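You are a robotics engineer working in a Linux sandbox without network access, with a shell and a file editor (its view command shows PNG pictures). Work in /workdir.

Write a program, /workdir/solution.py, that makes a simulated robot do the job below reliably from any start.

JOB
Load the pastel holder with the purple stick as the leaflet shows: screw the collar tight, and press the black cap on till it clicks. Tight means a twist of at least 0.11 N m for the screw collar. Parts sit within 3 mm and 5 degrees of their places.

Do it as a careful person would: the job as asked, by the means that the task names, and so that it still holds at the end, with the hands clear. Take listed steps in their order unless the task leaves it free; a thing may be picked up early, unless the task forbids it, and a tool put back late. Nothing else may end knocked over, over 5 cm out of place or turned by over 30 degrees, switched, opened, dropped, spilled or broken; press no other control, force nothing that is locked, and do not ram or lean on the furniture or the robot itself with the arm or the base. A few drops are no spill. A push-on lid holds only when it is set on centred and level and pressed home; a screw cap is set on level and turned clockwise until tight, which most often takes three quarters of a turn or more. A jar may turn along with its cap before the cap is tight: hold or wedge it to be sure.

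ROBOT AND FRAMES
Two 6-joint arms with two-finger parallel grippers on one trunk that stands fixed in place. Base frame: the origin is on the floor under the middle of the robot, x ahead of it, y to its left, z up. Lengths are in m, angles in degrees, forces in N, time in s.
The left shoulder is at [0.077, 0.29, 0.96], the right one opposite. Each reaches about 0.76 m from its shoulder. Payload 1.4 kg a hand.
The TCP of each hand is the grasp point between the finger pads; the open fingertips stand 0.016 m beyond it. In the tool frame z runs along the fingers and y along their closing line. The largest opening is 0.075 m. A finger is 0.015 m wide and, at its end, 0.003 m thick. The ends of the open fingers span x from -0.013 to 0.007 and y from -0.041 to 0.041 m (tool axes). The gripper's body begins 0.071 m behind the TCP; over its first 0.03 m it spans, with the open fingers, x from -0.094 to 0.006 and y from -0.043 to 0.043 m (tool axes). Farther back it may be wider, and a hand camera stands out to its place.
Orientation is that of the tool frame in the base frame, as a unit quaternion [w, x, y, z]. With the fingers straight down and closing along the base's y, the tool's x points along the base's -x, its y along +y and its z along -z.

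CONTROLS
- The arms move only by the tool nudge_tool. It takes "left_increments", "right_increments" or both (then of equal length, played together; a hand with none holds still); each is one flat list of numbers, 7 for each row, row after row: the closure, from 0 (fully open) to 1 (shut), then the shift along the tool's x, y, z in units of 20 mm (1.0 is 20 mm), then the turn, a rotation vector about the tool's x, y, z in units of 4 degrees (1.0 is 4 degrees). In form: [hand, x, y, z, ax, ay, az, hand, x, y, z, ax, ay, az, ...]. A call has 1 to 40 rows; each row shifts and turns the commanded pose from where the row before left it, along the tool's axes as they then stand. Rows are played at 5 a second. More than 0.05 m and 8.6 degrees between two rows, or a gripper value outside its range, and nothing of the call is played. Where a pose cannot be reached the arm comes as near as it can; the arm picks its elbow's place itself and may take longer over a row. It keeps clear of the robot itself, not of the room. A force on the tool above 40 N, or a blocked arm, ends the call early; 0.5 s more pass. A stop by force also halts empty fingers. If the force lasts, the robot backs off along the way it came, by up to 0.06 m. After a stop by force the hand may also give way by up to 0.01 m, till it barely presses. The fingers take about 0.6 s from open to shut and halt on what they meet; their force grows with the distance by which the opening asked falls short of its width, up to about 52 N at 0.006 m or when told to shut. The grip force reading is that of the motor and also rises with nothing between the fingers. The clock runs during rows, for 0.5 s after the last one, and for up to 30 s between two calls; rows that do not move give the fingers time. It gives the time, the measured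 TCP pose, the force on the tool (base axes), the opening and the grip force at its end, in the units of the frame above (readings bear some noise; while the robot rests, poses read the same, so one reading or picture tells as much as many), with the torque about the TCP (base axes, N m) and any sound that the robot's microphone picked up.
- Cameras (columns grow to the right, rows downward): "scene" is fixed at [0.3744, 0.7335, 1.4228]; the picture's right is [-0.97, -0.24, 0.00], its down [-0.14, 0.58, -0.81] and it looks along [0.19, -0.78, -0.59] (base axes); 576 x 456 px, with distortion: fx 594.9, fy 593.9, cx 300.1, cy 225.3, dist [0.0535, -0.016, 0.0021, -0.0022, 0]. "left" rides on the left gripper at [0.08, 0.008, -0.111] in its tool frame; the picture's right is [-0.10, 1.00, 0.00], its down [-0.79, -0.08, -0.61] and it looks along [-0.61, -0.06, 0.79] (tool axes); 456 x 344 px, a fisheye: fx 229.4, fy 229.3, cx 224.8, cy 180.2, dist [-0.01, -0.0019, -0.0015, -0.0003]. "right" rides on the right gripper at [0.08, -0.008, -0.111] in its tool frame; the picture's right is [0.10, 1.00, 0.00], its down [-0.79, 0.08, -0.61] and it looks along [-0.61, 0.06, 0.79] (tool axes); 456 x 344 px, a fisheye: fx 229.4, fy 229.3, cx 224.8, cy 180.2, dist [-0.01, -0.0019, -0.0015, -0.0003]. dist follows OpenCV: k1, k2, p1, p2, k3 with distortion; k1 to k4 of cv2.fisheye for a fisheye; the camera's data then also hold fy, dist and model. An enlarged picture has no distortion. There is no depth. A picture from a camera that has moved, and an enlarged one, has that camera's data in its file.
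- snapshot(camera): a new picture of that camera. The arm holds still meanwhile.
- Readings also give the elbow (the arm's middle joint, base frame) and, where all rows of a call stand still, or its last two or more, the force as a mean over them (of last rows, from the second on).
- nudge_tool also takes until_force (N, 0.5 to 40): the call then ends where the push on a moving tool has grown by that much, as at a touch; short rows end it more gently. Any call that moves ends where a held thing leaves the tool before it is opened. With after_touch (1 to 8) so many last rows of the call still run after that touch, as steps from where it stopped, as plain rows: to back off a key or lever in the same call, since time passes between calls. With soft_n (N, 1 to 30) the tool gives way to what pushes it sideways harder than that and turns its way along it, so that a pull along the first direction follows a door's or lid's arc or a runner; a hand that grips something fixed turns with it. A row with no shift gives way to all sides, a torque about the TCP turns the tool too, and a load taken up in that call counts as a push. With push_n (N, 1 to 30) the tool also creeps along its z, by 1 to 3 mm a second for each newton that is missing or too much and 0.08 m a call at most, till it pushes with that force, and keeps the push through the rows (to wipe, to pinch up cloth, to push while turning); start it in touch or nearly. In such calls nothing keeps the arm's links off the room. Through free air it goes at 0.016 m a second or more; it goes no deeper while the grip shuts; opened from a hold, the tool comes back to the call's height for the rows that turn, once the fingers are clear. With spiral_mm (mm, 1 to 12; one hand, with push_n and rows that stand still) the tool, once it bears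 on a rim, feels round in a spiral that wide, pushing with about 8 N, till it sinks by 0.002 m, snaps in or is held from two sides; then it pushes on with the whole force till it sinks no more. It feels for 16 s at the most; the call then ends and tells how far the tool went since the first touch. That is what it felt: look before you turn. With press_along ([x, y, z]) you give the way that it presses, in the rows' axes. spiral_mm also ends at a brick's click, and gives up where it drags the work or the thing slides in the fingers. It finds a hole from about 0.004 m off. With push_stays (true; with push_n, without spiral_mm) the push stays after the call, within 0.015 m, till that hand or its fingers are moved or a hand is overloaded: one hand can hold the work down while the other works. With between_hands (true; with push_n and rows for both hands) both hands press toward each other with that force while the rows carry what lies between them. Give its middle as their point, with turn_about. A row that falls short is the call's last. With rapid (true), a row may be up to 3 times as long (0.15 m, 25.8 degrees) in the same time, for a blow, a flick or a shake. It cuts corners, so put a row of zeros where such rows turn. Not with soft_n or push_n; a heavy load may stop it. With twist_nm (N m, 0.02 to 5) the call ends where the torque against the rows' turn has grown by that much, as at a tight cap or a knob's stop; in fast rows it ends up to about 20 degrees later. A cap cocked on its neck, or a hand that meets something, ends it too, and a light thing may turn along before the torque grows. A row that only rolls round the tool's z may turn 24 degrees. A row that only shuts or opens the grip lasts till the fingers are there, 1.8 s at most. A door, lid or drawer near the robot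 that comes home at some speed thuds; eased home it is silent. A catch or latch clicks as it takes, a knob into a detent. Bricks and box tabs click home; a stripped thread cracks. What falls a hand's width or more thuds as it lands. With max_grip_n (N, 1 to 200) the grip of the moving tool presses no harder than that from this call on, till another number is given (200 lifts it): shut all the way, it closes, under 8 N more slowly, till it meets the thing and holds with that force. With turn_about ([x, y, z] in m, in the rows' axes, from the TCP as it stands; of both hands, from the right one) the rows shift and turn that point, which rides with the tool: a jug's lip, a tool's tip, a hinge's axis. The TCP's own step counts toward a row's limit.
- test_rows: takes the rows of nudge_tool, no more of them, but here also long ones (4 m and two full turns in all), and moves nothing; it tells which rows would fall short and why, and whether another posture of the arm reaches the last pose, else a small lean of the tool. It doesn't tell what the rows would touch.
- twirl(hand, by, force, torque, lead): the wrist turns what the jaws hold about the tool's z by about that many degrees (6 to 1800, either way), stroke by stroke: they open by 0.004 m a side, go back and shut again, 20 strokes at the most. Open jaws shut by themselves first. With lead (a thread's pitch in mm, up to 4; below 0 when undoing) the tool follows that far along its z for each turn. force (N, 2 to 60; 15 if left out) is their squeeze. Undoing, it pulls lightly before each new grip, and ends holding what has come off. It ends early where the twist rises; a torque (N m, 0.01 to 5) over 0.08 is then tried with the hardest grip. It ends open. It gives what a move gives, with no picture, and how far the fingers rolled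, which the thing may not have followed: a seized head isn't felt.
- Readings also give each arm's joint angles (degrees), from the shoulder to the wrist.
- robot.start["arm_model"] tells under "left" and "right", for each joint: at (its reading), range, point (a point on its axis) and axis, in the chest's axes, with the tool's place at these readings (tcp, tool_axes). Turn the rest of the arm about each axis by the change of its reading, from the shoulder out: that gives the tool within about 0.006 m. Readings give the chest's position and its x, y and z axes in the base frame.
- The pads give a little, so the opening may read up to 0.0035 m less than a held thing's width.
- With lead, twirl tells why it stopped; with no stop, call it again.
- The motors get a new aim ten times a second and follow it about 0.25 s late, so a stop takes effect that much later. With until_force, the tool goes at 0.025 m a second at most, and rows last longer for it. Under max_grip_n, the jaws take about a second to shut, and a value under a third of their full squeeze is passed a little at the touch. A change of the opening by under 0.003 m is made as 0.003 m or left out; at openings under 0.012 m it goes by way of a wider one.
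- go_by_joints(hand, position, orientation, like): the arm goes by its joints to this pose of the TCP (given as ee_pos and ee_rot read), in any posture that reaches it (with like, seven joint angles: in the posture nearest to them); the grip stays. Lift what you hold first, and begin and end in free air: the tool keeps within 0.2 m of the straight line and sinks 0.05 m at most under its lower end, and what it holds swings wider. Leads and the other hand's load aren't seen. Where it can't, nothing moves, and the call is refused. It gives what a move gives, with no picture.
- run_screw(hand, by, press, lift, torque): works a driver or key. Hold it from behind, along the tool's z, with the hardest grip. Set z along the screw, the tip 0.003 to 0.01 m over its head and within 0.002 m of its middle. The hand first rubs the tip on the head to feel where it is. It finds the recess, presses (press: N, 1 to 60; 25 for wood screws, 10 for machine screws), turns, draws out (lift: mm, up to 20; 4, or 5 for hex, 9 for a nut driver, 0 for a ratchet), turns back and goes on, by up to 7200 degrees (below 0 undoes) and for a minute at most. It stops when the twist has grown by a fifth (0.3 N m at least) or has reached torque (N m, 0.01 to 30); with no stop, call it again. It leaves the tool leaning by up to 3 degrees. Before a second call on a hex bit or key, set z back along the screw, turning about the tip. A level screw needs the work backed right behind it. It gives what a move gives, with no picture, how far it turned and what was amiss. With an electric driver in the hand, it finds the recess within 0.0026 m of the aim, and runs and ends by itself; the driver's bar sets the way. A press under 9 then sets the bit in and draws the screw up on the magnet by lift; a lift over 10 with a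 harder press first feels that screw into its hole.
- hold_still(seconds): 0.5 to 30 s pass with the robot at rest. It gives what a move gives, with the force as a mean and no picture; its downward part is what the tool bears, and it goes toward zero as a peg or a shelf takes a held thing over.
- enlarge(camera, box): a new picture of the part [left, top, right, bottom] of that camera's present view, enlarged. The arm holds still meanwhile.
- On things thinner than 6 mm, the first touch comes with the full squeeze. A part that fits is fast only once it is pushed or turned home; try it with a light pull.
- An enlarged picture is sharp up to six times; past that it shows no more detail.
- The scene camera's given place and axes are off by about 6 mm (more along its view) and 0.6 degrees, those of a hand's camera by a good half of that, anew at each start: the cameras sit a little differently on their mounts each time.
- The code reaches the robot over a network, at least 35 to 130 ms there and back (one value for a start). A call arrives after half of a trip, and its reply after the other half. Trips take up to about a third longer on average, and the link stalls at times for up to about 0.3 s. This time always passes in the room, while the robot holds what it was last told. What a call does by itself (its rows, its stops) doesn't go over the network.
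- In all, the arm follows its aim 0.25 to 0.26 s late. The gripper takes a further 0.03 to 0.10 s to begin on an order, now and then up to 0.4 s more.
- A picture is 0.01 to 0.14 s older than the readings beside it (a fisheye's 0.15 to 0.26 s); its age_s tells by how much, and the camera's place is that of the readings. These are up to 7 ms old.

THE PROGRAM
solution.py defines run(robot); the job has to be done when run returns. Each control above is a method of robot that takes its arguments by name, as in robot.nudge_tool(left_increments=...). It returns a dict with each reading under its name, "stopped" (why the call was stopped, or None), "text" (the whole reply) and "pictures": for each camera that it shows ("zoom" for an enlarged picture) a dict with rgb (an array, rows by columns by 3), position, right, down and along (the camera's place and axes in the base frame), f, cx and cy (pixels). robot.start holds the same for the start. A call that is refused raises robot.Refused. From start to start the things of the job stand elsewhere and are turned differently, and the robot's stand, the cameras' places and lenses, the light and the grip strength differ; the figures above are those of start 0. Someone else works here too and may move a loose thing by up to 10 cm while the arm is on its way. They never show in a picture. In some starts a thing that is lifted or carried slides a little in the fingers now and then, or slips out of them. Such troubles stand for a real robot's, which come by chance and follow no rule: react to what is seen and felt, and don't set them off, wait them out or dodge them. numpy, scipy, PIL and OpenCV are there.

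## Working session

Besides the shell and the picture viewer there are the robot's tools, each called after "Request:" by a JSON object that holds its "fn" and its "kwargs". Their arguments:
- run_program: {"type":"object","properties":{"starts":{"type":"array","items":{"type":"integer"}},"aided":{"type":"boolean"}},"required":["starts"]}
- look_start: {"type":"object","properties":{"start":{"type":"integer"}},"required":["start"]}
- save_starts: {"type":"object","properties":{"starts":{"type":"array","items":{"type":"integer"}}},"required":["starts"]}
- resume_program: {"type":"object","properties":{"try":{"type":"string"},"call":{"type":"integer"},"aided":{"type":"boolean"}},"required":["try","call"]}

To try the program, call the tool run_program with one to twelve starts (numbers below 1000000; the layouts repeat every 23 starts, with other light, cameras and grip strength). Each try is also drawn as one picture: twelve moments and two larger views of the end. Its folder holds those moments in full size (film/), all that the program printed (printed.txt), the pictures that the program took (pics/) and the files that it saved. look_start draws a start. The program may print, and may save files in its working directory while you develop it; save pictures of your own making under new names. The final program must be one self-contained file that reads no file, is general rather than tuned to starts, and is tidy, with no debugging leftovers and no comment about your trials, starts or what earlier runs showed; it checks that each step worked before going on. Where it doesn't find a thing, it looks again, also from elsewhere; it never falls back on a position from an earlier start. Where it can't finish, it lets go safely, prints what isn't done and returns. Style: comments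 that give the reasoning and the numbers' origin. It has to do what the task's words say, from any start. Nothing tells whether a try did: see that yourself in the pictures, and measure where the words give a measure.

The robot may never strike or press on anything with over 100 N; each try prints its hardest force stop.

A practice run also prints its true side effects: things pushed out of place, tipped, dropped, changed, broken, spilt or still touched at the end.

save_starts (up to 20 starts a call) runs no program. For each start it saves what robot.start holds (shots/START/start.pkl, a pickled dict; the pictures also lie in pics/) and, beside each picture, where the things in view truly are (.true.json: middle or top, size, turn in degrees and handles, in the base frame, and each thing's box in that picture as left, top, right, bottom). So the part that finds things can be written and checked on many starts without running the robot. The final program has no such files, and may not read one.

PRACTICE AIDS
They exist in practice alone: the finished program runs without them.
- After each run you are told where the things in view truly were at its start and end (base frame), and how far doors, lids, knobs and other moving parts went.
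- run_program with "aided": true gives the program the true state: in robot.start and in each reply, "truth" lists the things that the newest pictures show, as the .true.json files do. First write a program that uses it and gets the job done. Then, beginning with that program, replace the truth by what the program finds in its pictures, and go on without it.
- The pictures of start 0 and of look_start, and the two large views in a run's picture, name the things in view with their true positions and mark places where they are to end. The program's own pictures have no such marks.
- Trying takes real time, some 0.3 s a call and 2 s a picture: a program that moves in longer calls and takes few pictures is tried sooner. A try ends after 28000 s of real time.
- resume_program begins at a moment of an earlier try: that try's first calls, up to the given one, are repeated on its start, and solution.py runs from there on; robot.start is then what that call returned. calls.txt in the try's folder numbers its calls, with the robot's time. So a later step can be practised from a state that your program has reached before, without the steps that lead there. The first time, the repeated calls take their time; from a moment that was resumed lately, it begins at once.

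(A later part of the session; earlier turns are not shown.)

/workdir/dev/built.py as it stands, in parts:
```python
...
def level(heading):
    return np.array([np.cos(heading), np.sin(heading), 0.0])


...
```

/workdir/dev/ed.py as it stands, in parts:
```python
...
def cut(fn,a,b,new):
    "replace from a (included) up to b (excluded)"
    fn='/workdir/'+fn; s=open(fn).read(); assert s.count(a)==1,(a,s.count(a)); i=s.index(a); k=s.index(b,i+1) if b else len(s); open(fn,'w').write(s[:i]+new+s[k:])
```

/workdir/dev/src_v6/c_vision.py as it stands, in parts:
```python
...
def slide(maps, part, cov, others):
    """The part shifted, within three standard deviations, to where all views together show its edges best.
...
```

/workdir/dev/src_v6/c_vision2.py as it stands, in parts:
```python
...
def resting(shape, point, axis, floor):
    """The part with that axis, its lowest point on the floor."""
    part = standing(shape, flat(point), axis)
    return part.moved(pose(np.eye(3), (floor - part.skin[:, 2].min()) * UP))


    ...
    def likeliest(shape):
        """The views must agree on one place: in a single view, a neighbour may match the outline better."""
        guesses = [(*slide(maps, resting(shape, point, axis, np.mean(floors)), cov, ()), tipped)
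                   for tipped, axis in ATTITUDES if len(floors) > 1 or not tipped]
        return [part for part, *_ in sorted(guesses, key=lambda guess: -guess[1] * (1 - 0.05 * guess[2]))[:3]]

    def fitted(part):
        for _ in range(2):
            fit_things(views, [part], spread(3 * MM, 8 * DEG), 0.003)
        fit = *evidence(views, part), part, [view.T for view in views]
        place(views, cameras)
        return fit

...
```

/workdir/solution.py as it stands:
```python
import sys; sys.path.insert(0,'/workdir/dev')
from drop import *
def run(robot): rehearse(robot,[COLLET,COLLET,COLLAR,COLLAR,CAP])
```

Request:
{"fn": "run_program", "kwargs": {"starts": [116,120,20,21,22,23,26,27,31,33,35,38], "aided": true}}

```text
start 116: the program ran to its end; ended at 427 s after 254 calls; force stops 0; side effects: none; picture: runs/049_start116/film.png
truly, at the start (base frame, m): collet middle [0.39, -0.039, 0.762], turned 70.0 degrees; purple pastel stick middle [0.488, 0.288, 0.775], turned 94.0 degrees; screw collar middle [0.344, 0.058, 0.763], turned 62.0 degrees; holder cap middle [0.42, -0.149, 0.754], turned -132.0 degrees; orange pastel stick middle [0.437, 0.175, 0.775], turned -90.0 degrees; holder barrel middle [0.467, 0.1, 0.8], turned -90.0 degrees; teal pastel stick middle [0.437, 0.275, 0.775], turned -90.0 degrees; loading board middle [0.437, 0.1, 0.76], turned -90.0 degrees; red duster middle [0.419, -0.603, 0.754], its own corners [[0.502, -0.542, 0.741], [0.498, -0.656, 0.741], [0.428, -0.717, 0.741], [0.298, -0.573, 0.741]], 42% lying open; orange duster middle [0.599, -0.439, 0.755], its own corners [[0.618, -0.413, 0.741], [0.629, -0.497, 0.741], [0.558, -0.39, 0.741], [0.543, -0.328, 0.741]], 35% lying open
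truly, at the end (base frame, m): collet middle [0.467, 0.1, 0.851], turned 80.0 degrees; purple pastel stick middle [0.488, 0.288, 0.775], turned 94.0 degrees; screw collar middle [0.344, 0.058, 0.763], turned 62.0 degrees; holder cap middle [0.42, -0.149, 0.754], turned -132.0 degrees; teal pastel stick middle [0.437, 0.275, 0.775], turned -90.0 degrees; orange pastel stick middle [0.437, 0.175, 0.775], turned -90.0 degrees; red duster middle [0.419, -0.603, 0.754], its own corners [[0.502, -0.542, 0.741], [0.498, -0.656, 0.741], [0.428, -0.717, 0.741], [0.298, -0.573, 0.741]], 42% lying open; holder barrel middle [0.467, 0.1, 0.8], turned -90.0 degrees; loading board middle [0.437, 0.1, 0.76], turned -90.0 degrees; orange duster middle [0.599, -0.439, 0.755], its own corners [[0.618, -0.413, 0.741], [0.629, -0.497, 0.741], [0.558, -0.39, 0.741], [0.543, -0.328, 0.741]], 35% lying open
the right arm finds no clear way, at [ 0.3 -0.2  0.9]
dropped collet
the collet is not in the fingers

start 120: the program ran to its end; ended at 622 s after 446 calls; force stops 0; side effects: none; picture: runs/049_start120/film.png
truly, at the start (base frame, m): collet middle [0.406, -0.128, 0.762], turned -86.0 degrees; purple pastel stick middle [0.537, 0.09, 0.775], turned -108.0 degrees; screw collar middle [0.538, -0.064, 0.763], turned 100.0 degrees; holder cap middle [0.439, -0.081, 0.762], turned 34.0 degrees; orange pastel stick middle [0.487, 0.075, 0.775], turned -90.0 degrees; holder barrel middle [0.517, 0.0, 0.8], turned -90.0 degrees; teal pastel stick middle [0.487, 0.175, 0.775], turned -90.0 degrees; loading board middle [0.487, 0.0, 0.76], turned -90.0 degrees
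truly, at the end (base frame, m): purple pastel stick middle [0.516, 0.0, 0.867], turned -130.0 degrees; screw collar middle [0.517, 0.0, 0.865], turned 109.0 degrees; holder cap middle [0.441, -0.084, 0.762], turned -55.0 degrees; teal pastel stick middle [0.487, 0.175, 0.775], turned -90.0 degrees; yellow painting shirt middle [0.471, 0.635, 0.764], its own corners (two of the hem, then the upper outer ends) [[0.447, 0.662, 0.741], [0.434, 0.614, 0.742], [0.496, 0.544, 0.741], [0.376, 0.713, 0.743]], the middle of its top edge [0.474, 0.676, 0.741], 25% lying open
the collet is no longer where it was
dropped collar
the collar is not in the fingers

start 20: the program ran to its end; ended at 523 s after 328 calls; force stops 0; side effects: none; picture: runs/049_start20/film.png
truly, at the start (base frame, m): collet middle [0.478, -0.012, 0.762], turned -74.0 degrees; purple pastel stick middle [0.571, 0.211, 0.775], turned -126.0 degrees; screw collar middle [0.556, -0.229, 0.761], turned 74.0 degrees; holder cap middle [0.489, -0.084, 0.762], turned -40.0 degrees; orange pastel stick middle [0.537, 0.075, 0.775], turned -90.0 degrees; teal pastel stick middle [0.537, 0.175, 0.775], turned -90.0 degrees; holder barrel middle [0.567, 0.0, 0.8], turned -90.0 degrees; loading board middle [0.537, 0.0, 0.76], turned -90.0 degrees; red duster middle [0.519, -0.703, 0.754], its own corners [[0.602, -0.642, 0.741], [0.598, -0.756, 0.741], [0.528, -0.817, 0.741], [0.398, -0.673, 0.741]], 42% lying open
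truly, at the end (base frame, m): purple pastel stick middle [0.567, -0.001, 0.867], turned -132.0 degrees; screw collar middle [0.566, 0.0, 0.865], turned 149.0 degrees; holder cap middle [0.492, -0.083, 0.762], turned 36.0 degrees; teal pastel stick middle [0.537, 0.175, 0.775], turned -90.0 degrees
dropped collar
the collar is not in the fingers

start 21: the program ran to its end; ended at 949 s after 569 calls; force stops 0; side effects: none; picture: runs/049_start21/film.png
truly, at the start (base frame, m): collet middle [0.553, -0.121, 0.762], turned -45.0 degrees; purple pastel stick middle [0.508, 0.164, 0.775], turned 144.0 degrees; screw collar middle [0.522, -0.21, 0.763], turned 84.0 degrees; holder cap middle [0.407, -0.103, 0.754], turned 143.0 degrees; teal pastel stick middle [0.537, 0.175, 0.775], turned -90.0 degrees; orange pastel stick middle [0.537, 0.075, 0.775], turned -90.0 degrees; holder barrel middle [0.567, 0.0, 0.8], turned -90.0 degrees; loading board middle [0.537, 0.0, 0.76], turned -90.0 degrees
truly, at the end (base frame, m): screw collar middle [0.567, 0.0, 0.861], turned -46.0 degrees; holder cap middle [0.567, 0.0, 0.888], turned 36.0 degrees; teal pastel stick middle [0.537, 0.175, 0.775], turned -90.0 degrees
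the collet is no longer where it was
dropped cap
the cap is not in the fingers

start 22: the program ran to its end; ended at 564 s after 361 calls; force stops 0; side effects: none; picture: runs/049_start22/film.png
truly, at the start (base frame, m): collet middle [0.469, 0.0, 0.762], turned -80.0 degrees; purple pastel stick middle [0.516, 0.191, 0.775], turned -108.0 degrees; screw collar middle [0.423, 0.03, 0.763], turned 70.0 degrees; holder cap middle [0.585, -0.072, 0.762], turned 150.0 degrees; orange pastel stick middle [0.487, 0.125, 0.775], turned -90.0 degrees; teal pastel stick middle [0.487, 0.225, 0.775], turned -90.0 degrees; holder barrel middle [0.517, 0.05, 0.8], turned -90.0 degrees; loading board middle [0.487, 0.05, 0.76], turned -90.0 degrees; red duster middle [0.469, -0.653, 0.754], its own corners [[0.552, -0.592, 0.741], [0.549, -0.706, 0.741], [0.478, -0.767, 0.741], [0.348, -0.623, 0.741]], 42% lying open
truly, at the end (base frame, m): collet middle [0.518, 0.05, 0.851], turned 74.0 degrees; purple pastel stick middle [0.516, 0.191, 0.775], turned -108.0 degrees; screw collar middle [0.423, 0.03, 0.763], turned 70.0 degrees; holder cap middle [0.587, -0.068, 0.762], turned 62.0 degrees; teal pastel stick middle [0.487, 0.225, 0.775], turned -90.0 degrees; orange pastel stick middle [0.487, 0.125, 0.775], turned -90.0 degrees
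dropped collet
the collet is not in the fingers

start 23: the program ran to its end; ended at 898 s after 548 calls; force stops 0; side effects: none; picture: runs/049_start23/film.png
truly, at the start (base frame, m): collet middle [0.523, 0.067, 0.762], turned -34.0 degrees; purple pastel stick middle [0.651, 0.21, 0.775], turned -68.0 degrees; screw collar middle [0.517, -0.136, 0.76], turned -56.0 degrees; holder cap middle [0.482, -0.055, 0.762], turned -81.0 degrees; orange pastel stick middle [0.587, 0.175, 0.775], turned -90.0 degrees; holder barrel middle [0.617, 0.1, 0.8], turned -90.0 degrees; loading board middle [0.587, 0.1, 0.76], turned -90.0 degrees; teal pastel stick middle [0.587, 0.275, 0.775], turned -90.0 degrees; red duster middle [0.569, -0.603, 0.754], its own corners [[0.652, -0.542, 0.741], [0.648, -0.656, 0.741], [0.578, -0.717, 0.741], [0.448, -0.573, 0.741]], 42% lying open
truly, at the end (base frame, m): screw collar middle [0.618, 0.1, 0.861], turned 171.0 degrees; holder cap middle [0.617, 0.1, 0.888], turned 149.0 degrees; teal pastel stick middle [0.588, 0.276, 0.775], turned -90.0 degrees
dropped cap
the cap is not in the fingers

start 26: the program ran to its end; ended at 510 s after 312 calls; force stops 0; side effects: none; picture: runs/049_start26/film.png
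truly, at the start (base frame, m): collet middle [0.475, -0.028, 0.762], turned -131.0 degrees; purple pastel stick middle [0.391, 0.175, 0.775], turned 81.0 degrees; screw collar middle [0.483, -0.09, 0.763], turned 124.0 degrees; holder cap middle [0.567, -0.114, 0.762], turned -97.0 degrees; orange pastel stick middle [0.487, 0.125, 0.775], turned -90.0 degrees; teal pastel stick middle [0.487, 0.225, 0.775], turned -90.0 degrees; holder barrel middle [0.517, 0.05, 0.8], turned -90.0 degrees; loading board middle [0.487, 0.05, 0.76], turned -90.0 degrees
truly, at the end (base frame, m): collet middle [0.518, 0.05, 0.851], turned -135.0 degrees; purple pastel stick middle [0.391, 0.175, 0.775], turned 81.0 degrees; screw collar middle [0.483, -0.09, 0.763], turned 124.0 degrees; holder cap middle [0.57, -0.114, 0.762], turned -8.0 degrees; teal pastel stick middle [0.487, 0.225, 0.775], turned -90.0 degrees; orange pastel stick middle [0.487, 0.125, 0.775], turned -90.0 degrees
the collet is no longer where it was
the collet is not in the fingers
dropped collet
the collet is not in the fingers

start 27: the program ran to its end; ended at 2132 s after 1305 calls; force stops 0; side effects: none; picture: runs/049_start27/film.png
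truly, at the start (base frame, m): collet middle [0.467, 0.023, 0.762], turned 132.0 degrees; purple pastel stick middle [0.437, 0.2, 0.775], turned -143.0 degrees; screw collar middle [0.624, -0.03, 0.756], turned -91.0 degrees; holder cap middle [0.393, -0.01, 0.762], turned 42.0 degrees; orange pastel stick middle [0.487, 0.125, 0.775], turned -90.0 degrees; teal pastel stick middle [0.487, 0.225, 0.775], turned -90.0 degrees; holder barrel middle [0.517, 0.05, 0.8], turned -90.0 degrees; loading board middle [0.487, 0.05, 0.76], turned -90.0 degrees; red duster middle [0.469, -0.653, 0.754], its own corners [[0.552, -0.592, 0.741], [0.548, -0.706, 0.741], [0.478, -0.767, 0.741], [0.348, -0.623, 0.741]], 42% lying open
truly, at the end (base frame, m): collet middle [0.518, 0.049, 0.851], turned 125.0 degrees; purple pastel stick middle [0.518, 0.05, 0.867], turned -171.0 degrees; screw collar middle [0.612, -0.008, 0.758], turned -126.0 degrees; holder cap middle [0.393, -0.006, 0.762], turned 96.0 degrees; teal pastel stick middle [0.487, 0.225, 0.775], turned -90.0 degrees; orange pastel stick middle [0.487, 0.125, 0.775], turned -90.0 degrees
the collet is no longer where it was
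the right arm was stopped (row 1 (row 1: the arm can't take that pose from this posture; short by 0.0 m and 3.
the collar is nowhere to be seen
the collar is no longer where it was
the collar is nowhere to be seen
the collar is no longer where it was
the collar is no longer where it was
the collar is no longer where it was
GIVEUP the collar is nowhere to be seen

start 31: the program ran to its end; ended at 898 s after 515 calls; force stops 0; side effects: none; picture: runs/049_start31/film.png
truly, at the start (base frame, m): collet middle [0.399, -0.147, 0.75], turned 90.0 degrees; purple pastel stick middle [0.468, 0.147, 0.775], turned 60.0 degrees; screw collar middle [0.439, -0.037, 0.763], turned 8.0 degrees; holder cap middle [0.51, -0.123, 0.762], turned -27.0 degrees; orange pastel stick middle [0.537, 0.075, 0.775], turned -90.0 degrees; teal pastel stick middle [0.537, 0.175, 0.775], turned -90.0 degrees; holder barrel middle [0.567, 0.0, 0.8], turned -90.0 degrees; loading board middle [0.537, 0.0, 0.76], turned -90.0 degrees
truly, at the end (base frame, m): screw collar middle [0.568, 0.0, 0.861], turned -115.0 degrees; holder cap middle [0.567, 0.0, 0.888], turned -94.0 degrees; teal pastel stick middle [0.537, 0.176, 0.775], turned -90.0 degrees
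dropped cap
the cap is not in the fingers

start 33: the program ran to its end; ended at 531 s after 329 calls; force stops 0; side effects: none; picture: runs/049_start33/film.png
truly, at the start (base frame, m): collet middle [0.46, -0.165, 0.762], turned -171.0 degrees; purple pastel stick middle [0.413, 0.162, 0.775], turned -116.0 degrees; screw collar middle [0.441, 0.011, 0.763], turned -137.0 degrees; holder cap middle [0.585, -0.097, 0.762], turned 167.0 degrees; orange pastel stick middle [0.487, 0.125, 0.775], turned -90.0 degrees; holder barrel middle [0.517, 0.05, 0.8], turned -90.0 degrees; loading board middle [0.487, 0.05, 0.76], turned -90.0 degrees; teal pastel stick middle [0.487, 0.225, 0.775], turned -90.0 degrees
truly, at the end (base frame, m): purple pastel stick middle [0.516, 0.05, 0.867], turned -125.0 degrees; screw collar middle [0.517, 0.05, 0.865], turned -129.0 degrees; holder cap middle [0.586, -0.093, 0.762], turned 76.0 degrees; teal pastel stick middle [0.487, 0.225, 0.775], turned -90.0 degrees
dropped collar
the collar is not in the fingers

start 35: the program ran to its end; ended at 889 s after 506 calls; force stops 0; side effects: none; picture: runs/049_start35/film.png
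truly, at the start (base frame, m): collet middle [0.583, 0.004, 0.762], turned -36.0 degrees; purple pastel stick middle [0.444, 0.212, 0.775], turned 69.0 degrees; screw collar middle [0.388, -0.079, 0.763], turned 125.0 degrees; holder cap middle [0.434, 0.018, 0.762], turned -133.0 degrees; orange pastel stick middle [0.487, 0.125, 0.775], turned -90.0 degrees; teal pastel stick middle [0.487, 0.225, 0.775], turned -90.0 degrees; holder barrel middle [0.517, 0.05, 0.8], turned -90.0 degrees; loading board middle [0.487, 0.05, 0.76], turned -90.0 degrees
truly, at the end (base frame, m): purple pastel stick middle [0.517, 0.05, 0.867], turned -148.0 degrees; screw collar middle [0.517, 0.05, 0.861], turned -57.0 degrees; holder cap middle [0.517, 0.05, 0.888], turned -129.0 degrees; teal pastel stick middle [0.487, 0.225, 0.775], turned -90.0 degrees; orange pastel stick middle [0.487, 0.125, 0.775], turned -90.0 degrees
the cap is no longer where it was
dropped cap
the cap is not in the fingers

start 38: the program ran to its end; ended at 325 s after 212 calls; force stops 0; side effects: none; picture: runs/049_start38/film.png
truly, at the start (base frame, m): collet middle [0.556, -0.129, 0.762], turned -23.0 degrees; purple pastel stick middle [0.416, 0.071, 0.775], turned 81.0 degrees; screw collar middle [0.47, -0.3, 0.755], turned 111.0 degrees; holder cap middle [0.397, -0.244, 0.762], turned -45.0 degrees; orange pastel stick middle [0.487, 0.025, 0.775], turned -90.0 degrees; teal pastel stick middle [0.487, 0.125, 0.775], turned -90.0 degrees; holder barrel middle [0.517, -0.05, 0.8], turned -90.0 degrees; loading board middle [0.487, -0.05, 0.76], turned -90.0 degrees
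truly, at the end (base frame, m): collet middle [0.517, -0.05, 0.851], turned -14.0 degrees; purple pastel stick middle [0.416, 0.071, 0.775], turned 81.0 degrees; screw collar middle [0.47, -0.3, 0.755], turned 111.0 degrees; holder cap middle [0.399, -0.243, 0.762], turned 42.0 degrees; yellow painting shirt middle [0.472, 0.585, 0.764], its own corners (two of the hem, then the upper outer ends) [[0.447, 0.612, 0.741], [0.434, 0.564, 0.742], [0.496, 0.494, 0.741], [0.377, 0.663, 0.743]], the middle of its top edge [0.474, 0.626, 0.741], 25% lying open; teal pastel stick middle [0.487, 0.125, 0.775], turned -90.0 degrees
dropped collet
the collet is not in the fingers
```

```bash
cd /workdir && cp dev/final_v2.py solution.py && sed -n '/CHECKPOINT fit_collar/,$p' runs/049_start27/log.txt | grep -vE "^   #|CAL|track_board|board_shift" | cut -c1-230 | head -70; grep -B12 "short by" runs/049_start27/log.txt | cut -c1-330 | head -30
```

```text
CHECKPOINT fit_collar call 204
> fit collar #204
> plan collar[617.6 -28.4 757.1][100.   -0.6   0. ] True False #205
< plan (1.8194, right, T[-5.7  0.  -7.7] z[70.7  0.  70.7] x[ 70.7   0.  -70.7], T[-0.  -5.7 -7.7] z[ 0.  70.7 70.7] x[  0.   70.7 -70.7], collar[400.  192.  765.1][  0. 100.   0.]) cpu 5.8
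> take right collar[617.6 -28.4 757.1][100.   -0.6   0. ] T[-5.7  0.  -7.7] z[70.7  0.  70.7] x[ 70.7   0.  -70.7] False #205
> confirm right collar[617.6 -28.4 757.1][100.   -0.6   0. ] #210
  REFIT 42 collar[617.8 -28.7 756.8][100.   -0.4  -0. ] (41.8016, 0.5519)
< confirm collar[617.8 -28.7 756.8][100.   -0.4  -0. ] cpu 0.1
> confirm right collar[617.8 -28.7 756.8][100.   -0.4  -0. ] #212
  REFIT 43 collar[616.9 -28.8 756.2][100.   -0.6  -0.1] (41.6301, 0.5551)
< confirm collar[616.9 -28.8 756.2][100.   -0.6  -0.1] cpu 0.1
  < miss 0.0064 cpu 0.0
  < miss 0.0019 cpu 0.0
  < miss 0.0001 cpu 0.0
  < sink -0.0037 cpu 0.0
< take None cpu 0.5
PRINT the right arm was stopped (row 1 (row 1: the arm can't take that pose from this posture; short by 0.0 m and 3.0 degrees)), at [ 0.6 -0.   0.8]
> recover #228
> lay_aside left #229
< lay_aside None cpu 0.0
> lay_aside left #229
< lay_aside None cpu 0.0
> lay_aside right #231
< lay_aside None cpu 0.0
> lay_aside right #233
< lay_aside None cpu 0.0
< recover None cpu 0.1
> fit collar #233
> search 0.3600 0 #234
> inspect (collar) [600. -17. 760.] 0 #257
  REC 44 (-30.5537, 0.2779, collar[601.6  -9.9 765.1][ 93.4  19.2 -30.1])
< inspect None cpu 1.7
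   LOOSE (cap[385.   -7.5 761.7][99.9  4.1  0.1]) (146.5174, 164.5501, 110.1741, 131.4250)
> inspect (collar) [ 543. -281.  760.] 0 #266
  REC 45 (-124.5126, 0.0051, collar[ 565.7 -280.5  757.9][ 53.8 -84.3  -1. ])
< inspect None cpu 1.3
   LOOSE (cap[385.   -7.5 761.7][99.9  4.1  0.1]) (146.5174, 164.5501, 110.1741, 131.4250)
> inspect (collar) [ 315. -203.  760.] 0 #274
  REC 46 (-62.7445, 0.2168, collar[ 300.4 -202.1  753.7][96.3 -0.1 26.9])
< inspect None cpu 1.2
   LOOSE (cap[385.   -7.5 761.7][99.9  4.1  0.1]) (146.5174, 164.5501, 110.1741, 131.4250)
> inspect (collar) [537. 385. 760.] 0 #282
  REC 47 (-123.4302, 0.0109, collar[535.8 384.2 751.3][ 74.6 -66.6  -0.3])
< inspect None cpu 1.5
   LOOSE (cap[385.   -7.5 761.7][99.9  4.1  0.1]) (146.5174, 164.5501, 110.1741, 131.4250)
> inspect (collar) [327. 373. 760.] 0 #292
  REC 48 (-122.2996, 0.0065, collar[348.3 391.9 760.1][-4.3 99.7 -6.9])
< inspect None cpu 1.3
   LOOSE (cap[385.   -7.5 761.7][99.9  4.1  0.1]) (146.5174, 164.5501, 110.1741, 131.4250)
> inspect (collar) [648. 358. 760.] 0 #300
  REC 49 (-130.7950, 0.0415, collar[669.8 376.6 752.6][ 97.9 -20.5  -1.8])
< inspect None cpu 1.6
   LOOSE (cap[385.   -7.5 761.7][99.9  4.1  0.1]) (146.5174, 164.5501, 110.1741, 131.4250)
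> inspect (collar) [660. 238. 760.] 0 #308
  REC 50 (-10.4210, 0.2517, collar[685.5 230.2 752.4][-6.6 99.7  3.3])
< inspect None cpu 1.4
   LOOSE (cap[385.   -7.5 761.7][99.9  4.1  0.1]) (146.5174, 164.5501, 110.1741, 131.4250)
< search None cpu 13.4
   TRUE collet [518.  49. 851.] y125 t0 | stick [518.  50. 867.] y-171 t0 | collar [612.  -8. 758.] y-126 t133 | cap [393.  -6. 762.] y96 t89 | barrel [518.  49. 800.] y-95 t0 | board [487.  50. 760.] y-90 t0 |
> search 0.4500 25 #317
> inspect (collar) [603. -17. 760.] 25 #340
  REC 51 (-21.9182, 0.2926, collar[600.6  -8.8 760.5][-37.7  89.8  22.5])
< inspect None cpu 1.7
   LOOSE (cap[385.   -7.5 761.7][99.9  4.1  0.1]) (146.5174, 164.5501, 110.1741, 131.4250)
> inspect (collar) [ 312. -161.  760.] 25 #349
  REC 52 (-78.0977, 0.1466, collar[ 330.9 -148.3  765.7][ -9.7 -98.6  13.6])
< inspect None cpu 1.4
   LOOSE (cap[385.   -7.5 761.7][99.9  4.1  0.1]) (146.5174, 164.5501, 110.1741, 131.4250)
> inspect (collar) [642. 358. 760.] 25 #357
  REC 53 (-124.6757, 0.0459, collar[663.3 377.2 757.7][95.6 29.2  2.1])
   #218 t356 r [624.  -30.1 775.1] F [-0.1  0.4 -0. ] M [-0.01, 0.01, -0.01] op 52/0  
  < miss 0.0001 cpu 0.0
   #219 t358 r [620.6 -32.4 763.1] F [-2.8 -1.9  1.9] M [-0.01, -0.01, -0.04] op 52/0  
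   #220 t360 r [620.2 -31.9 763. ] F [-1.1  1.1  0.7] M [-0.01, 0.05, 0.0] op 52/0  
   #221 t361 r [618.9 -33.  757.2] F [-3.1 -1.6  0.9] M [-0.01, -0.05, 0.0] op 52/0  
   #222 t362 r [619.2 -32.9 758.1] F [1.1 0.7 0.3] M [0.01, 0.0, 0.02] op 52/0  
  < sink -0.0037 cpu 0.0
   #223 t365 r [619.2 -32.9 758.1] F [2.  1.2 0.4] M [-0.03, 0.07, 0.01] op 33/25  
   #224 t367 r [616.4 -34.6 787.7] F [-2.3 -1.7 -0.6] M [-0.01, -0.03, -0.02] op 33/25  
< take None cpu 0.5
   #225 t369 r [589.8 -23.9 785.2] F [ 2.3  1.4 -0.4] M [-0.03, 0.07, 0.02] op 33/25  
   #226 t372 r [582.1 -23.  784.6] F [-1.3  2.9  3.8] M [0.13, 1.43, -0.44] op 33/25  
   #227 t374 r [581.4 -21.6 784.9] F [-0.2 -0.1  1.4] M [0.12, 0.33, -0.13] op 45/0  {'right hand out of reach, approached as far as the arm can': "row 1 (row 1: the arm can't take that pose from this posture; short by 0.0 m and 3.0 degrees)"}
   #228 t375 r go_by_joints [581.4 -21.6 784.9] F [ 0.5  0.2 -0.3] M [0.08, 0.26, -0.1] op 45/0  
PRINT the right arm was stopped (row 1 (row 1: the arm can't take that pose from this posture; short by 0.0 m and 3.0 degrees)), at [ 0.6 -0.   0.8]
```

```bash
cd /workdir && sed -n '/CHECKPOINT fit_collar/,$p' runs/049_start27/log.txt | sed -n '1,45p' | grep -E "^   #|> lay|> take|< take" | cut -c1-200 | head -30; sed -n '/CHECKPOINT fit_collar/,$p' runs/049_start27/log.txt | grep -E "REC|REFIT|PRINT|plan|> take" | grep -vE "\(-[0-9]{2,3}\.[0-9]+, 0\.[01]" | cut -c1-200 | sed -n '8,60p'; grep -n "" runs/049_start27/calls.txt | sed -n '222,230p'
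```

```text
> take right collar[617.6 -28.4 757.1][100.   -0.6   0. ] T[-5.7  0.  -7.7] z[70.7  0.  70.7] x[ 70.7   0.  -70.7] False #205
   #206 t338 l [ 224.1  374.2 1007.9] F [-0.5 -1.3  0. ] M [0.0, -0.01, 0.01] op 32/0  
   #207 t339 l go_by_joints [ 224.1  374.2 1007.9] F [-1.8 -1.4 -1.2] M [0.03, -0.06, 0.01] op 32/0  
   #208 t344 r [603.6 -29.  797.4] F [-0.5 -0.4  0.1] M [0.02, 0.01, 0.03] op 52/0  
   #209 t345 r go_by_joints [603.9 -29.5 797.5] F [0.7 0.7 0.4] M [0.0, 0.02, -0.02] op 52/0  
   #212 t347 r [611.2 -31.3 791.2] F [-2.6 -0.9  0.8] M [0.01, -0.06, 0.0] op 52/0  
   #214 t350 r [616.3 -31.1 769.3] F [-0.7 -0.2  0.5] M [-0.02, 0.03, -0.04] op 52/0  
   #215 t352 r [623.4 -28.8 774.6] F [-0.6 -0.8  0.5] M [0.0, -0.02, -0.01] op 52/0  
   #216 t353 r [623.4 -28.5 774.7] F [ 0.2 -0.2 -0.1] M [0.01, 0.02, -0.02] op 52/0  
   #217 t355 r [624.  -29.9 775.1] F [-0.7 -0.4  0.2] M [0.04, -0.01, 0.01] op 52/0  
   #218 t356 r [624.  -30.1 775.1] F [-0.1  0.4 -0. ] M [-0.01, 0.01, -0.01] op 52/0  
   #219 t358 r [620.6 -32.4 763.1] F [-2.8 -1.9  1.9] M [-0.01, -0.01, -0.04] op 52/0  
   #220 t360 r [620.2 -31.9 763. ] F [-1.1  1.1  0.7] M [-0.01, 0.05, 0.0] op 52/0  
   #221 t361 r [618.9 -33.  757.2] F [-3.1 -1.6  0.9] M [-0.01, -0.05, 0.0] op 52/0  
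   #222 t362 r [619.2 -32.9 758.1] F [1.1 0.7 0.3] M [0.01, 0.0, 0.02] op 52/0  
   #223 t365 r [619.2 -32.9 758.1] F [2.  1.2 0.4] M [-0.03, 0.07, 0.01] op 33/25  
   #224 t367 r [616.4 -34.6 787.7] F [-2.3 -1.7 -0.6] M [-0.01, -0.03, -0.02] op 33/25  
< take None cpu 0.5
   #225 t369 r [589.8 -23.9 785.2] F [ 2.3  1.4 -0.4] M [-0.03, 0.07, 0.02] op 33/25  
   #226 t372 r [582.1 -23.  784.6] F [-1.3  2.9  3.8] M [0.13, 1.43, -0.44] op 33/25  
   #227 t374 r [581.4 -21.6 784.9] F [-0.2 -0.1  1.4] M [0.12, 0.33, -0.13] op 45/0  {'right hand out of reach, approached as far as the arm can': "row 1 (row 1: the arm can't take that pose from this
   #228 t375 r go_by_joints [581.4 -21.6 784.9] F [ 0.5  0.2 -0.3] M [0.08, 0.26, -0.1] op 45/0  
   #229 t376 l [ 224.3  375.4 1009. ] F [ 0.1 -0.4 -0.2] M [0.01, 0.01, 0.01] op 32/0  
> lay_aside left #229
  REC 46 (-62.7445, 0.2168, collar[ 300.4 -202.1  753.7][96.3 -0.1 26.9])
  REC 50 (-10.4210, 0.2517, collar[685.5 230.2 752.4][-6.6 99.7  3.3])
  REC 51 (-21.9182, 0.2926, collar[600.6  -8.8 760.5][-37.7  89.8  22.5])
  REC 58 (24.7014, 0.4041, collar[601.3  -5.1 761.8][94.9 -0.1 31.5])
  REC 59 (-57.6642, 0.2219, collar[698.1 581.5 753.7][ 85.3 -51.4   8.5])
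  REC 60 (13.6824, 0.4282, collar[681.8 235.2 753.2][ 10.  -99.1  -9.1])
PRINT the collar is nowhere to be seen
  REC 65 (53.4724, 0.4726, collar[613.4  -9.2 763.1][ 58.8 -76.5 -26.3])
> plan collar[613.3  -8.9 763. ][ 58.3 -76.3 -28. ] True False #573
< plan (2.8082, right, T[-17.8   3.1   0. ] z[ 98.5 -17.4  -0. ] x[-17.4 -98.5  -0. ], T[ 0.  18.1  0. ] z[  -0. -100.   -0.] x[-100.    0.   -0.], collar[ 400.  -128.   765.1][  -0. -100.    0.]) cpu
> take right collar[613.3  -8.9 763. ][ 58.3 -76.3 -28. ] T[-17.8   3.1   0. ] z[ 98.5 -17.4  -0. ] x[-17.4 -98.5  -0. ] False #573
PRINT the collar is no longer where it was
  REC 72 (-29.5178, 0.2879, collar[597.4 -11.2 765.3][-89.3  41.2 -18. ])
  REC 73 (-1.8450, 0.3457, collar[602.5  -1.7 757.7][-22.5 -35.6 -90.7])
  REC 78 (-30.6927, 0.2721, collar[301.1 368.4 752.1][96.1  0.  27.6])
  REC 79 (-19.4689, 0.3044, collar[607.9  -4.1 755.6][ 94.   18.1 -28.9])
  REC 86 (9.2068, 0.3699, collar[598.6 -16.9 767.7][94.   0.4 34.2])
  REC 87 (-45.7487, 0.2418, collar[693.4 583.5 755.6][ 97.8   4.1 -20.4])
  REC 88 (12.7904, 0.4462, collar[684.1 235.5 751.8][  9.7 -99.1  -9.2])
PRINT the collar is nowhere to be seen
  REC 93 (56.6399, 0.4793, collar[611.6  -8.6 764.4][ 51.7 -81.6 -25.9])
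> plan collar[611.9  -9.1 764.2][ 51.8 -81.6 -25.6] True False #884
< plan (2.5762, right, T[-17.8   3.1   0. ] z[ 98.5 -17.4  -0. ] x[-17.4 -98.5  -0. ], T[ 0.  18.1  0. ] z[  -0. -100.   -0.] x[-100.    0.   -0.], collar[ 400.  -128.   765.1][  -0. -100.    0.]) cpu
> take right collar[611.9  -9.1 764.2][ 51.8 -81.6 -25.6] T[-17.8   3.1   0. ] z[ 98.5 -17.4  -0. ] x[-17.4 -98.5  -0. ] False #884
  REFIT 94 collar[601.8 -16.2 763. ][ 53.9 -80.4 -25.3] (-18.2501, 0.2241)
PRINT the collar is no longer where it was
  REC 95 (35.6134, 0.4350, collar[613.8  -7.7 765.4][ 76.6 -63.9  -6.9])
  REC 97 (-31.8499, 0.2664, collar[292.7 346.7 756.6][94.8 -0.2 31.8])
  REC 99 (-21.6157, 0.2933, collar[ 297.  -222.4  743. ][95.2  0.1 30.7])
> plan collar[614.1 -10.1 764.9][ 74.4 -66.8  -0. ] True False #976
< plan (2.3798, right, T[-17.8  -3.1   0. ] z[98.5 17.4 -0. ] x[ 17.4 -98.5  -0. ], T[ 0.  18.1  0. ] z[  -0. -100.   -0.] x[-100.    0.   -0.], collar[ 400.  -128.   765.1][  -0. -100.    0.]) cpu 5.
> take right collar[614.1 -10.1 764.9][ 74.4 -66.8  -0. ] T[-17.8  -3.1   0. ] z[98.5 17.4 -0. ] x[ 17.4 -98.5  -0. ] False #976
PRINT the collar is no longer where it was
  REC 102 (-27.0529, 0.2872, collar[602.1  -9.9 766.2][ 97.2  11.  -20.9])
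  REC 103 (61.6711, 0.4908, collar[611.9  -9.4 763.7][ 51.2 -81.8 -26.1])
> plan collar[612.   -9.6 763.6][ 51.4 -81.7 -25.9] True False #1031
< plan (2.6179, right, T[-17.8   3.1   0. ] z[ 98.5 -17.4  -0. ] x[-17.4 -98.5  -0. ], T[ 0.  18.1  0. ] z[  -0. -100.   -0.] x[-100.    0.   -0.], collar[ 400.  -128.   765.1][  -0. -100.    0.]) cpu
> take right collar[612.   -9.6 763.6][ 51.4 -81.7 -25.9] T[-17.8   3.1   0. ] z[ 98.5 -17.4  -0. ] x[-17.4 -98.5  -0. ] False #1031
  REFIT 104 collar[602.2 -15.5 762.4][ 54.1 -80.3 -25.1] (-17.9730, 0.2260)
PRINT the collar is no longer where it was
  REC 105 (-27.4588, 0.2916, collar[598.  -10.5 764.7][-79.1  52.1 -32. ])
  REC 106 (8.3977, 0.3692, collar[617.6 -21.8 757. ][ 50.3 -86.1  -7.9])
  REC 112 (-17.5408, 0.3088, collar[610.3  -4.4 755.1][ 94.1  16.4 -29.5])
  REC 118 (10.5139, 0.3728, collar[598.8 -16.2 766.5][93.9  0.5 34.5])
  REC 119 (-59.5739, 0.2161, collar[691.8 584.4 758.2][ 88.1 -47.2   1.8])
222:222 362.0 s nudge_tool
223:223 364.8 s nudge_tool
224:224 367.2 s nudge_tool
225:225 369.3 s nudge_tool
226:226 371.9 s nudge_tool
227:227 374.2 s nudge_tool
228:228 375.1 s go_by_joints
229:229 376.3 s nudge_tool
230:230 377.5 s nudge_tool
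```

```bash
cd /workdir && cat src/c_vision2.py && cp runs/049_start27/rec065.jpg dev/out/m.jpg
```

```text
# ---------------------------------------------------------------- finding things

CELL = 3 * MM
TABLE_X, TABLE_Y = np.arange(0.15, 0.95, CELL), np.arange(-0.65, 0.65, CELL)


def lay_pattern(plan, pattern, height):
    """Lays the pattern (a function of x and y about its middle) over a plan of the table.

    Returns the best score (1 at most) and the pattern's pose.
    """
    around = grid(*[np.arange(-0.27, 0.27 + CELL / 2, CELL)] * 2, 0)
    best = -np.inf, None
    for yaw in np.radians(np.arange(-30, 31, 1.0)):
        weights = pattern(*np.moveaxis(around @ rot(yaw * UP), -1, 0)[:2])
        scores = cv2.filter2D(np.float32(plan), -1, np.float32(weights / np.abs(weights).sum()))
        i, k = np.unravel_index(scores.argmax(), scores.shape)
        if scores[i, k] > best[0]:
            best = scores[i, k], pose(rot(yaw * UP), [TABLE_X[i], TABLE_Y[k], height])
    return best


def find_board(view):
    """The board, by its colour: wood inside its outline, mat around it."""
    def pattern(x, y):
        out = np.maximum(np.abs(x) - BOARD_HALF[0], np.abs(y) - BOARD_HALF[1])
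        return (out < 0) * np.where(out > -0.02, 1.0, 0.3) - ((out > 0) & (out < 0.02))

    cells = grid(TABLE_X, TABLE_Y, BOARD_Z)
    uv = view.project(cells)
    seen = view.sees(cells.reshape(-1, 3)).reshape(cells.shape[:2]) & (cells[..., 0] > 0.28)  # the floor is wood too
    return lay_pattern(np.clip(4 * woodiness(view.sample(uv)) - 1.6, -1, 1) * seen, pattern, BOARD_Z)


def plan_of(views, measure, height, things, region):
    """The mean of a measure of the pictures over the table's cells, at that height; near views count more.

    Only sight lines that pass the height and meet the table within the region count.
    """
    cells = grid(TABLE_X, TABLE_Y, height)
    where = region(cells)
    points = cells[where]
    total, count = np.zeros(where.shape), np.full(where.shape, 0.4)
    for view in views:
        rays = points - view.eye
        seen = view.sees(points, things) & region(points + rays * (TABLE_Z - height) / rays[:, 2:])
        weight = seen * 0.3 / np.linalg.norm(rays, axis=1)
        total[where] += weight * view.sample(view.project(cells), np.float32(measure(view.smooth)))[where]
        count[where] += weight
    return total / count


def find_border(views, board, things, measure, near, far):
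    """A line 0.42 m long, between these distances behind the board's middle, across which the measure rises."""
    def region(points):
        x, y, _ = np.moveaxis(apply(inverse(board), points), -1, 0)
        return (x > near) & (x < far) & (np.abs(y) < 0.35)

    plan = plan_of(views, lambda rgb: np.clip(measure(rgb), -1, 1), TABLE_Z, things, region)
    return lay_pattern(plan, lambda x, y: np.sign(x) * (np.abs(x) < 0.015) * (np.abs(y) < 0.21), TABLE_Z)


def paper(rgb):
    return blueness(rgb) / 0.06 - 1


def mat(rgb):
    return np.minimum((0.3 - woodiness(rgb)) / 0.15, (0.13 - blueness(rgb)) / 0.04)


def likeness(shape, rgb):
    """How much each pixel looks like the part, from 0 to 1."""
    blue, light = blueness(rgb), rgb.mean(-1)
    if shape is STICK:
        return np.clip((blue - 0.3) / 0.2, 0, 1) * (woodiness(rgb) > -0.4)
    grey = np.clip(blue / 0.15, 0, 1) * (blue < 0.4)
    if shape is CAP:
        return np.clip((100 - light) / 40, 0, 1) * (0.5 + 0.5 * grey)
    # Metal has sharp lights and dark holes, unlike the smudges on the mat.
    contrast = cv2.morphologyEx(light, cv2.MORPH_GRADIENT, np.ones((9, 9))) / 100
    return grey * np.clip(contrast, 0.3, 1)


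def blobs(views, shape, things, region):
    """Places, the likeliest first, where the views agree on a spot that looks like the part."""
    height = BOARD_Z + 0.012
    plan = np.float32(plan_of(views, lambda rgb: likeness(shape, rgb), height, things, region))
    scores = cv2.GaussianBlur(plan, (0, 0), 0.005 / CELL) - cv2.GaussianBlur(plan, (0, 0), 0.03 / CELL)
    peaks = np.argwhere((scores == cv2.dilate(scores, np.ones((15, 15)))) & (scores > 0.08))
    return sorted(((scores[i, k], np.array([TABLE_X[i], TABLE_Y[k], height])) for i, k in peaks), key=lambda b: -b[0])


# Ways in which a part may stand or lie: upright, upside down, level, and tipped over the board's edge.
ATTITUDES = [(0.0, UP), (0.0, -UP)] + [(tip, np.cos(slant) * UP + np.sin(slant) * level(heading))
                                        for tip, slant, count in ((0, 90, 24), (1, 76, 24), (1, 104, 24),
                                                                  (1, 20, 8), (1, 160, 8))
                                        for slant in [slant * DEG] for heading in np.arange(count) * 2 * np.pi / count]


def resting(shape, point, axis, floor):
    """The part with that axis, its lowest point on the floor."""
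    part = standing(shape, flat(point), axis)
    return part.moved(pose(np.eye(3), (floor - part.skin[:, 2].min()) * UP))


def evidence(views, part):
    """How many more of the part's edge points meet edges in the pictures than would by chance, and their share.

    All directions count about alike, so that one straight line, as the table's edge, makes no part.
    """
    weights = [np.zeros(1)]
    for view in views:
        points, tangents = shown_edges(view, part, ())
        if len(points) >= 12:
            pixels = max(0.4 * MM * view.focal[0] / norm(part.at - view.eye), 1.5)
            outline = Outline(view, points, tangents, 2 * pixels)
            weights.append(outline.balance * outline.match(np.zeros(len(points)), pixels)[1])
    weights = np.concatenate(weights)
    return (weights - 0.35).sum(), weights.mean()


def recognise(views, shapes, point, reach, floors, others):
    """The part and pose near the point that explain the pictures best: (evidence, share, part)."""
    ball = point + 0.04 * (np.array(list(np.ndindex(5, 5, 3))) / [2, 2, 4] - [1, 1, 0])
    for view in views:  # only what can hide the place need be tried
        view.screens = [s for s in (*view.screens, *others) if s.hides(ball, view.eye).any()]
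    maps = [EdgeMaps(view, point, reach, 1.3 * MM) for view in views]
    cameras, cov = [view.T for view in views], spread([reach / 3, reach / 3, 3.5 * MM], 0)

    def likeliest(shape):
        """The views must agree on one place: in a single view, a neighbour may match the outline better."""
        guesses = [(*slide(maps, resting(shape, point, axis, np.mean(floors)), cov, ()), tipped)
                   for tipped, axis in ATTITUDES if len(floors) > 1 or not tipped]
        return [part for part, *_ in sorted(guesses, key=lambda guess: -guess[1] * (1 - 0.05 * guess[2]))[:3]]

    def fitted(part):
        for _ in range(2):
            fit_things(views, [part], spread(3 * MM, 8 * DEG), 0.003)
        fit = *evidence(views, part), part, [view.T for view in views]
        place(views, cameras)
        return fit

    found = [fitted(part) for shape in shapes for part in likeliest(shape)]
    # The best is also tried end for end, as an open end looks much like a shut one, and between the headings.
    for turn in (-np.eye(3), rot(6 * DEG * UP), rot(-6 * DEG * UP)):
        part = max(found, key=lambda fit: fit[0])[2]
        found.append(fitted(standing(part.shape, part.at, turn @ part.axis)))
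    *best, poses = max(found, key=lambda fit: fit[0])
    place(views, poses)
    return best


def slit_vote(view, collet):
    """The collet's slits are dark lines in its upper half only; its gleams run along both halves."""
    turns = azimuth(apply(inverse(collet.T), view.eye)) + np.radians(np.arange(-66, 67, 3))
    valleys = []
    for half in (1, -1):
        points = apply(collet.T, [[COLLET.radius * level(a) + half * h * MM * UP for h in range(5, 12)] for a in turns])
        light = np.log(view.sample(view.project(points)).mean(-1) + 15)
        seen = view.sees(points.reshape(-1, 3)).reshape(light.shape).all(1)
        depth = np.median(np.minimum(light[:-8], light[8:]) - light[4:-4], 1)
        valleys.append(np.where(seen[:-8] & seen[8:], np.maximum(depth, 0), np.nan))
    difference = np.nan_to_num(valleys[0] - valleys[1])
    return (difference.max() + difference.min()) / 0.3  # a slit is about 0.6 deep, all else under 0.1


def bore_vote(view, cap):
    """The cap's shut end is evenly bright. At its open end, the chamfer is about twice as bright
    as the bore, or more.
    """
    end = np.sign((view.eye - cap.at) @ cap.axis)
    ring = np.array([level(a) for a in np.radians(range(0, 360, 10))])
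    areas = [apply(cap.T, np.vstack([r * MM * ring for r in radii]) + end * CAP.half * UP)
             for radii in ((3, 5.5, 8), (11.3,))]
    shown = [points[view.sees(points)] for points in areas]
    facing = end * unit(view.eye - cap.end(end)) @ cap.axis
    if facing < 0.3 or any(len(s) < 0.65 * len(a) for s, a in zip(shown, areas)):
        return 0.0
    middle, rim = (np.median(view.sample(view.project(points)[None]).mean(-1)) + 2 for points in shown)
    return end * max((0.35 - np.log(rim / middle)) / 0.25, -2)


def upright_vote(views, part):
    """Over 1 if the pictures show that the part has its ends as supposed, under -1 if the other way round."""
    vote = {COLLET: slit_vote, CAP: bore_vote}.get(part.shape)
    return sum(vote(view, part) for view in views) if vote else np.inf


def settle(views, part, reach, lift):
    """Fits the part once more. If it stands or lies flat, the mat or the board gives its height, within lift."""
    upright, lying = abs(part.axis[2]) > np.cos(6 * DEG), abs(part.axis[2]) < np.sin(4 * DEG)
    axis = np.sign(part.axis[2]) * UP if upright else unit(flat(part.axis))
    rest = min((resting(part.shape, part.at, axis, floor) for floor in (TABLE_Z, BOARD_Z)),
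               key=lambda rest: norm(rest.at - part.at))
    cov = spread([4 * MM, 4 * MM, 1 * MM], 2 * DEG)
    if (upright or lying) and norm(rest.at - part.at) < 4.5 * MM:
        part.T, cov = rest.T, spread([4 * MM, 4 * MM, lift], [0.1 * DEG, 0.1 * DEG, 3 * DEG])
    fit_things(views, [part], cov, reach)
```

View /workdir/dev/out/m.jpg

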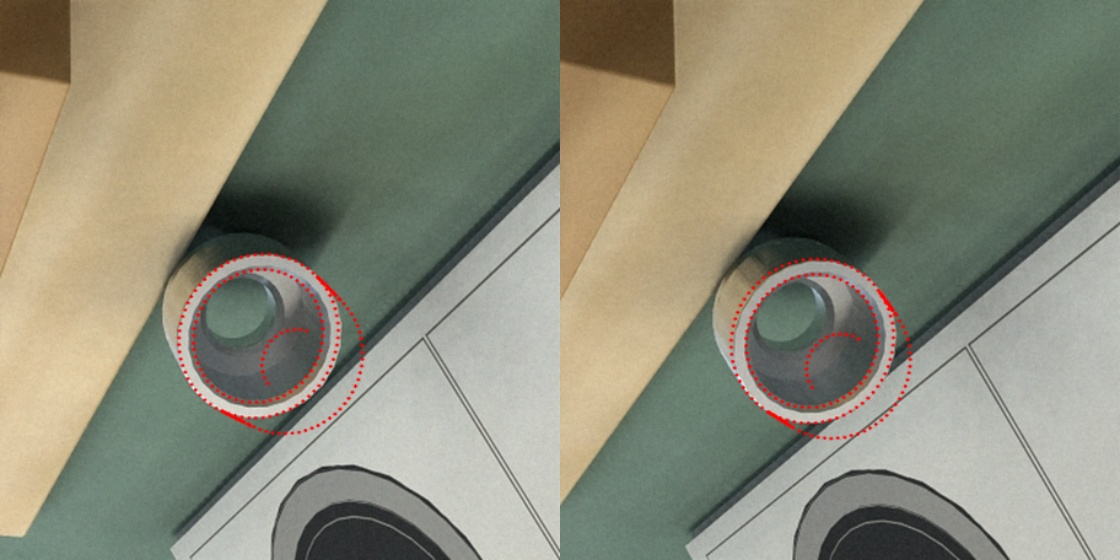

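```bash
cd /workdir/dev && cat t85.py && python3 - <<'EOF'
from ed import *
cut('src/c_vision2.py',"# Ways in which a part may stand or lie","def resting(",'''def attitudes(count, *slants):
    """Axes with these slants from upright (degrees), each in so many headings."""
    return [np.cos(slant) * UP + np.sin(slant) * level(heading)
            for slant in np.radians(slants) for heading in np.arange(count) * 2 * np.pi / count]


# Ways in which a part may rest: standing or lying; tipped over the board's edge; and, once it has been dropped,
# leaning on something. The collar also rests on its neck and shoulder, slanting by 133 degrees.
PLAIN = [UP, -UP] + attitudes(24, 90)
TIPPED = attitudes(24, 76, 104) + attitudes(8, 20, 160)
LEANING = attitudes(16, 42, 60, 120, 135)


''')
cut('src/c_vision2.py',"    def likeliest(shape):","    def fitted(part):",'''    def likeliest(shape):
        """The views must agree on one place: in a single view, a neighbour may match the outline better."""
        def ranked(axes, weight=1.0):
            guesses = [slide(maps, resting(shape, point, axis, np.mean(floors)), cov, ()) for axis in axes]
            return [(part, weight * score) for part, score in guesses]

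        usual, odd = ranked(PLAIN), ranked(LEANING)
        (usual if len(floors) > 1 else odd).extend(ranked(TIPPED, 0.95))
        return [part for guesses, count in ((usual, 3), (odd, 2))
                for part, _ in sorted(guesses, key=lambda guess: -guess[1])[:count]]

''')
EOF
grep -n "def slide" -A32 ../src/c_vision.py; ls ../runs | cut -d_ -f1 | uniq | tail -12
```

```text
from dbg import *
from multiprocessing import Pool
cv2.setNumThreads(1)
def bal(views,part):
    weights=[np.zeros(1)]
    for view in views:
        points, tangents = shown_edges(view, part, ())
        if len(points) >= 12:
            pixels = max(0.4 * MM * view.focal[0] / norm(part.at - view.eye), 1.5)
            o=Outline(view, points, tangents, 2 * pixels)
            weights.append(o.match(np.zeros(len(points)), pixels)[1]*o.balance)
    w=np.concatenate(weights); return (w-.35).sum(),w.mean()
def one(f):
    views,shapes,point,reach,floors,others,truth=undump(f); views=[fat(v) for v in views]
    if 'loading board' not in truth: return None
    t=time.process_time(); s,sh,p=recognise(views,shapes,point,reach,floors,others)
    b=np.array(truth['loading board']['centre']); off=flat(others[0].at-b)
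    near=[k for k in shapes if NAMES[k] in truth and norm(flat(np.array(truth[NAMES[k]]['centre'])+off-point))<.035 and truth[NAMES[k]]['centre'][2]<.8]
    e=te=None
    if near:
        tr=truth[NAMES[near[0]]]; e=(p.at-off-tr['centre'])*1e3; te=angle(p.axis,UP)/DEG; te=min(abs(te-tr['tilt']),abs(180-te-tr['tilt']))
    return f[14:-4],bool(near),near and near[0] is p.shape,s,sh,e,te,time.process_time()-t,p.shape.name,bal(views,p)
if __name__=='__main__':
    files=[]
    for r in sys.argv[1:]:
        for d in sorted(glob.glob('/workdir/runs/%s_*'%r)): files+=sorted(glob.glob(d+'/rec*.pkl'))
    print(len(files))
    R=[r for r in Pool(2).map(one,files) if r]
    pickle.dump(R,open('out/t85.pkl','wb'))
    T=[r for r in R if r[1]]; F=[r for r in R if not r[1]]
    print(len(T),'true: strength',np.quantile([r[3] for r in T],[0,.05,.25,.5]),np.quantile([r[9][0] for r in T],[0,.05,.25,.5]),'cpu',np.mean([r[7] for r in R]))
    for r in T:
        if not r[2] or min(r[3],r[9][0])<55 or r[4]<.5 or norm(r[5])>6 or r[6]>4: print(' ',r[0],r[8],r[2],'%.0f %.2f'%r[3:5],'bal %.0f %.2f'%r[9],r[5],'%.0f'%r[6])
    print(len(F),'false:')
    for r in sorted(F,key=lambda r:-max(r[3],r[9][0]))[:14]: print(' ',r[0],r[8],'%.0f %.2f'%r[3:5],'bal %.0f %.2f'%r[9])
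339:def slide(maps, part, cov, others):
340-    """The part shifted, within three standard deviations, to where all views together show its edges best.
341-
342-    Also gives how much stronger than by chance (0.06) the edges are there, summed over their points.
343-    """
344-    variances, axes = np.linalg.eigh(cov[:3, :3])
345-    sds = np.sqrt(variances)
346-    steps = np.stack(np.meshgrid(*[np.arange(-3, 3, 1.25 * maps[0].grain / sd) for sd in sds]), -1).reshape(-1, 3)
347-    steps = steps[(steps ** 2).sum(1) < 9]
348-    shifts, total, strength = steps * sds @ axes.T, np.zeros(len(steps)), np.zeros(len(steps))
349-    for edge_maps in maps:
350-        points, tangents = shown_edges(edge_maps.view, part, others)
351-        if len(points) >= 12:
352-            pixels = shifts @ edge_maps.view.slopes(points.mean(0))[1].T * edge_maps.scale
353-            u, v = np.clip(np.round(pixels).astype(int) + edge_maps.reach, 0, 2 * edge_maps.reach).T
354-            scores = edge_maps.scores(points, tangents)[v, u]
355-            total += scores * np.sqrt(len(points))
356-            strength += (scores - 0.06) * len(points)
357-    best = np.argmax(total * (1 - 0.015 * (steps ** 2).sum(1)))
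358-    return part.moved(pose(np.eye(3), shifts[best])), strength[best]
359-
360-
361-def fit_on_stack(views, stack, guesses, riding):
362-    """Fits the holder's parts, then one more part near them. Returns its share of matched edge points, and it.
363-
364-    The guesses (part, covariance) are tried till one fits well; if riding, they move along with the barrel.
365-    """
366-    # The parts stray together with the barrel's foot, and each a little within its play.
367-    foot = stack[0].end(-1)
368-    ride = np.vstack([np.block([[np.eye(3), np.cross(np.eye(3), t.at - foot).T], [np.zeros((3, 3)), np.eye(3)]])
369-                      for t in stack])
370-    play = [spread(0.3 * MM, (1.5 if t.shape is STICK else 0.5) * DEG) for t in stack]
371-    stack_cov = ride @ spread(3 * MM, 1.0 * DEG) @ ride.T + block_diag(*play)
038
039
040
041
042
043
044
045
046
047
048
049
```

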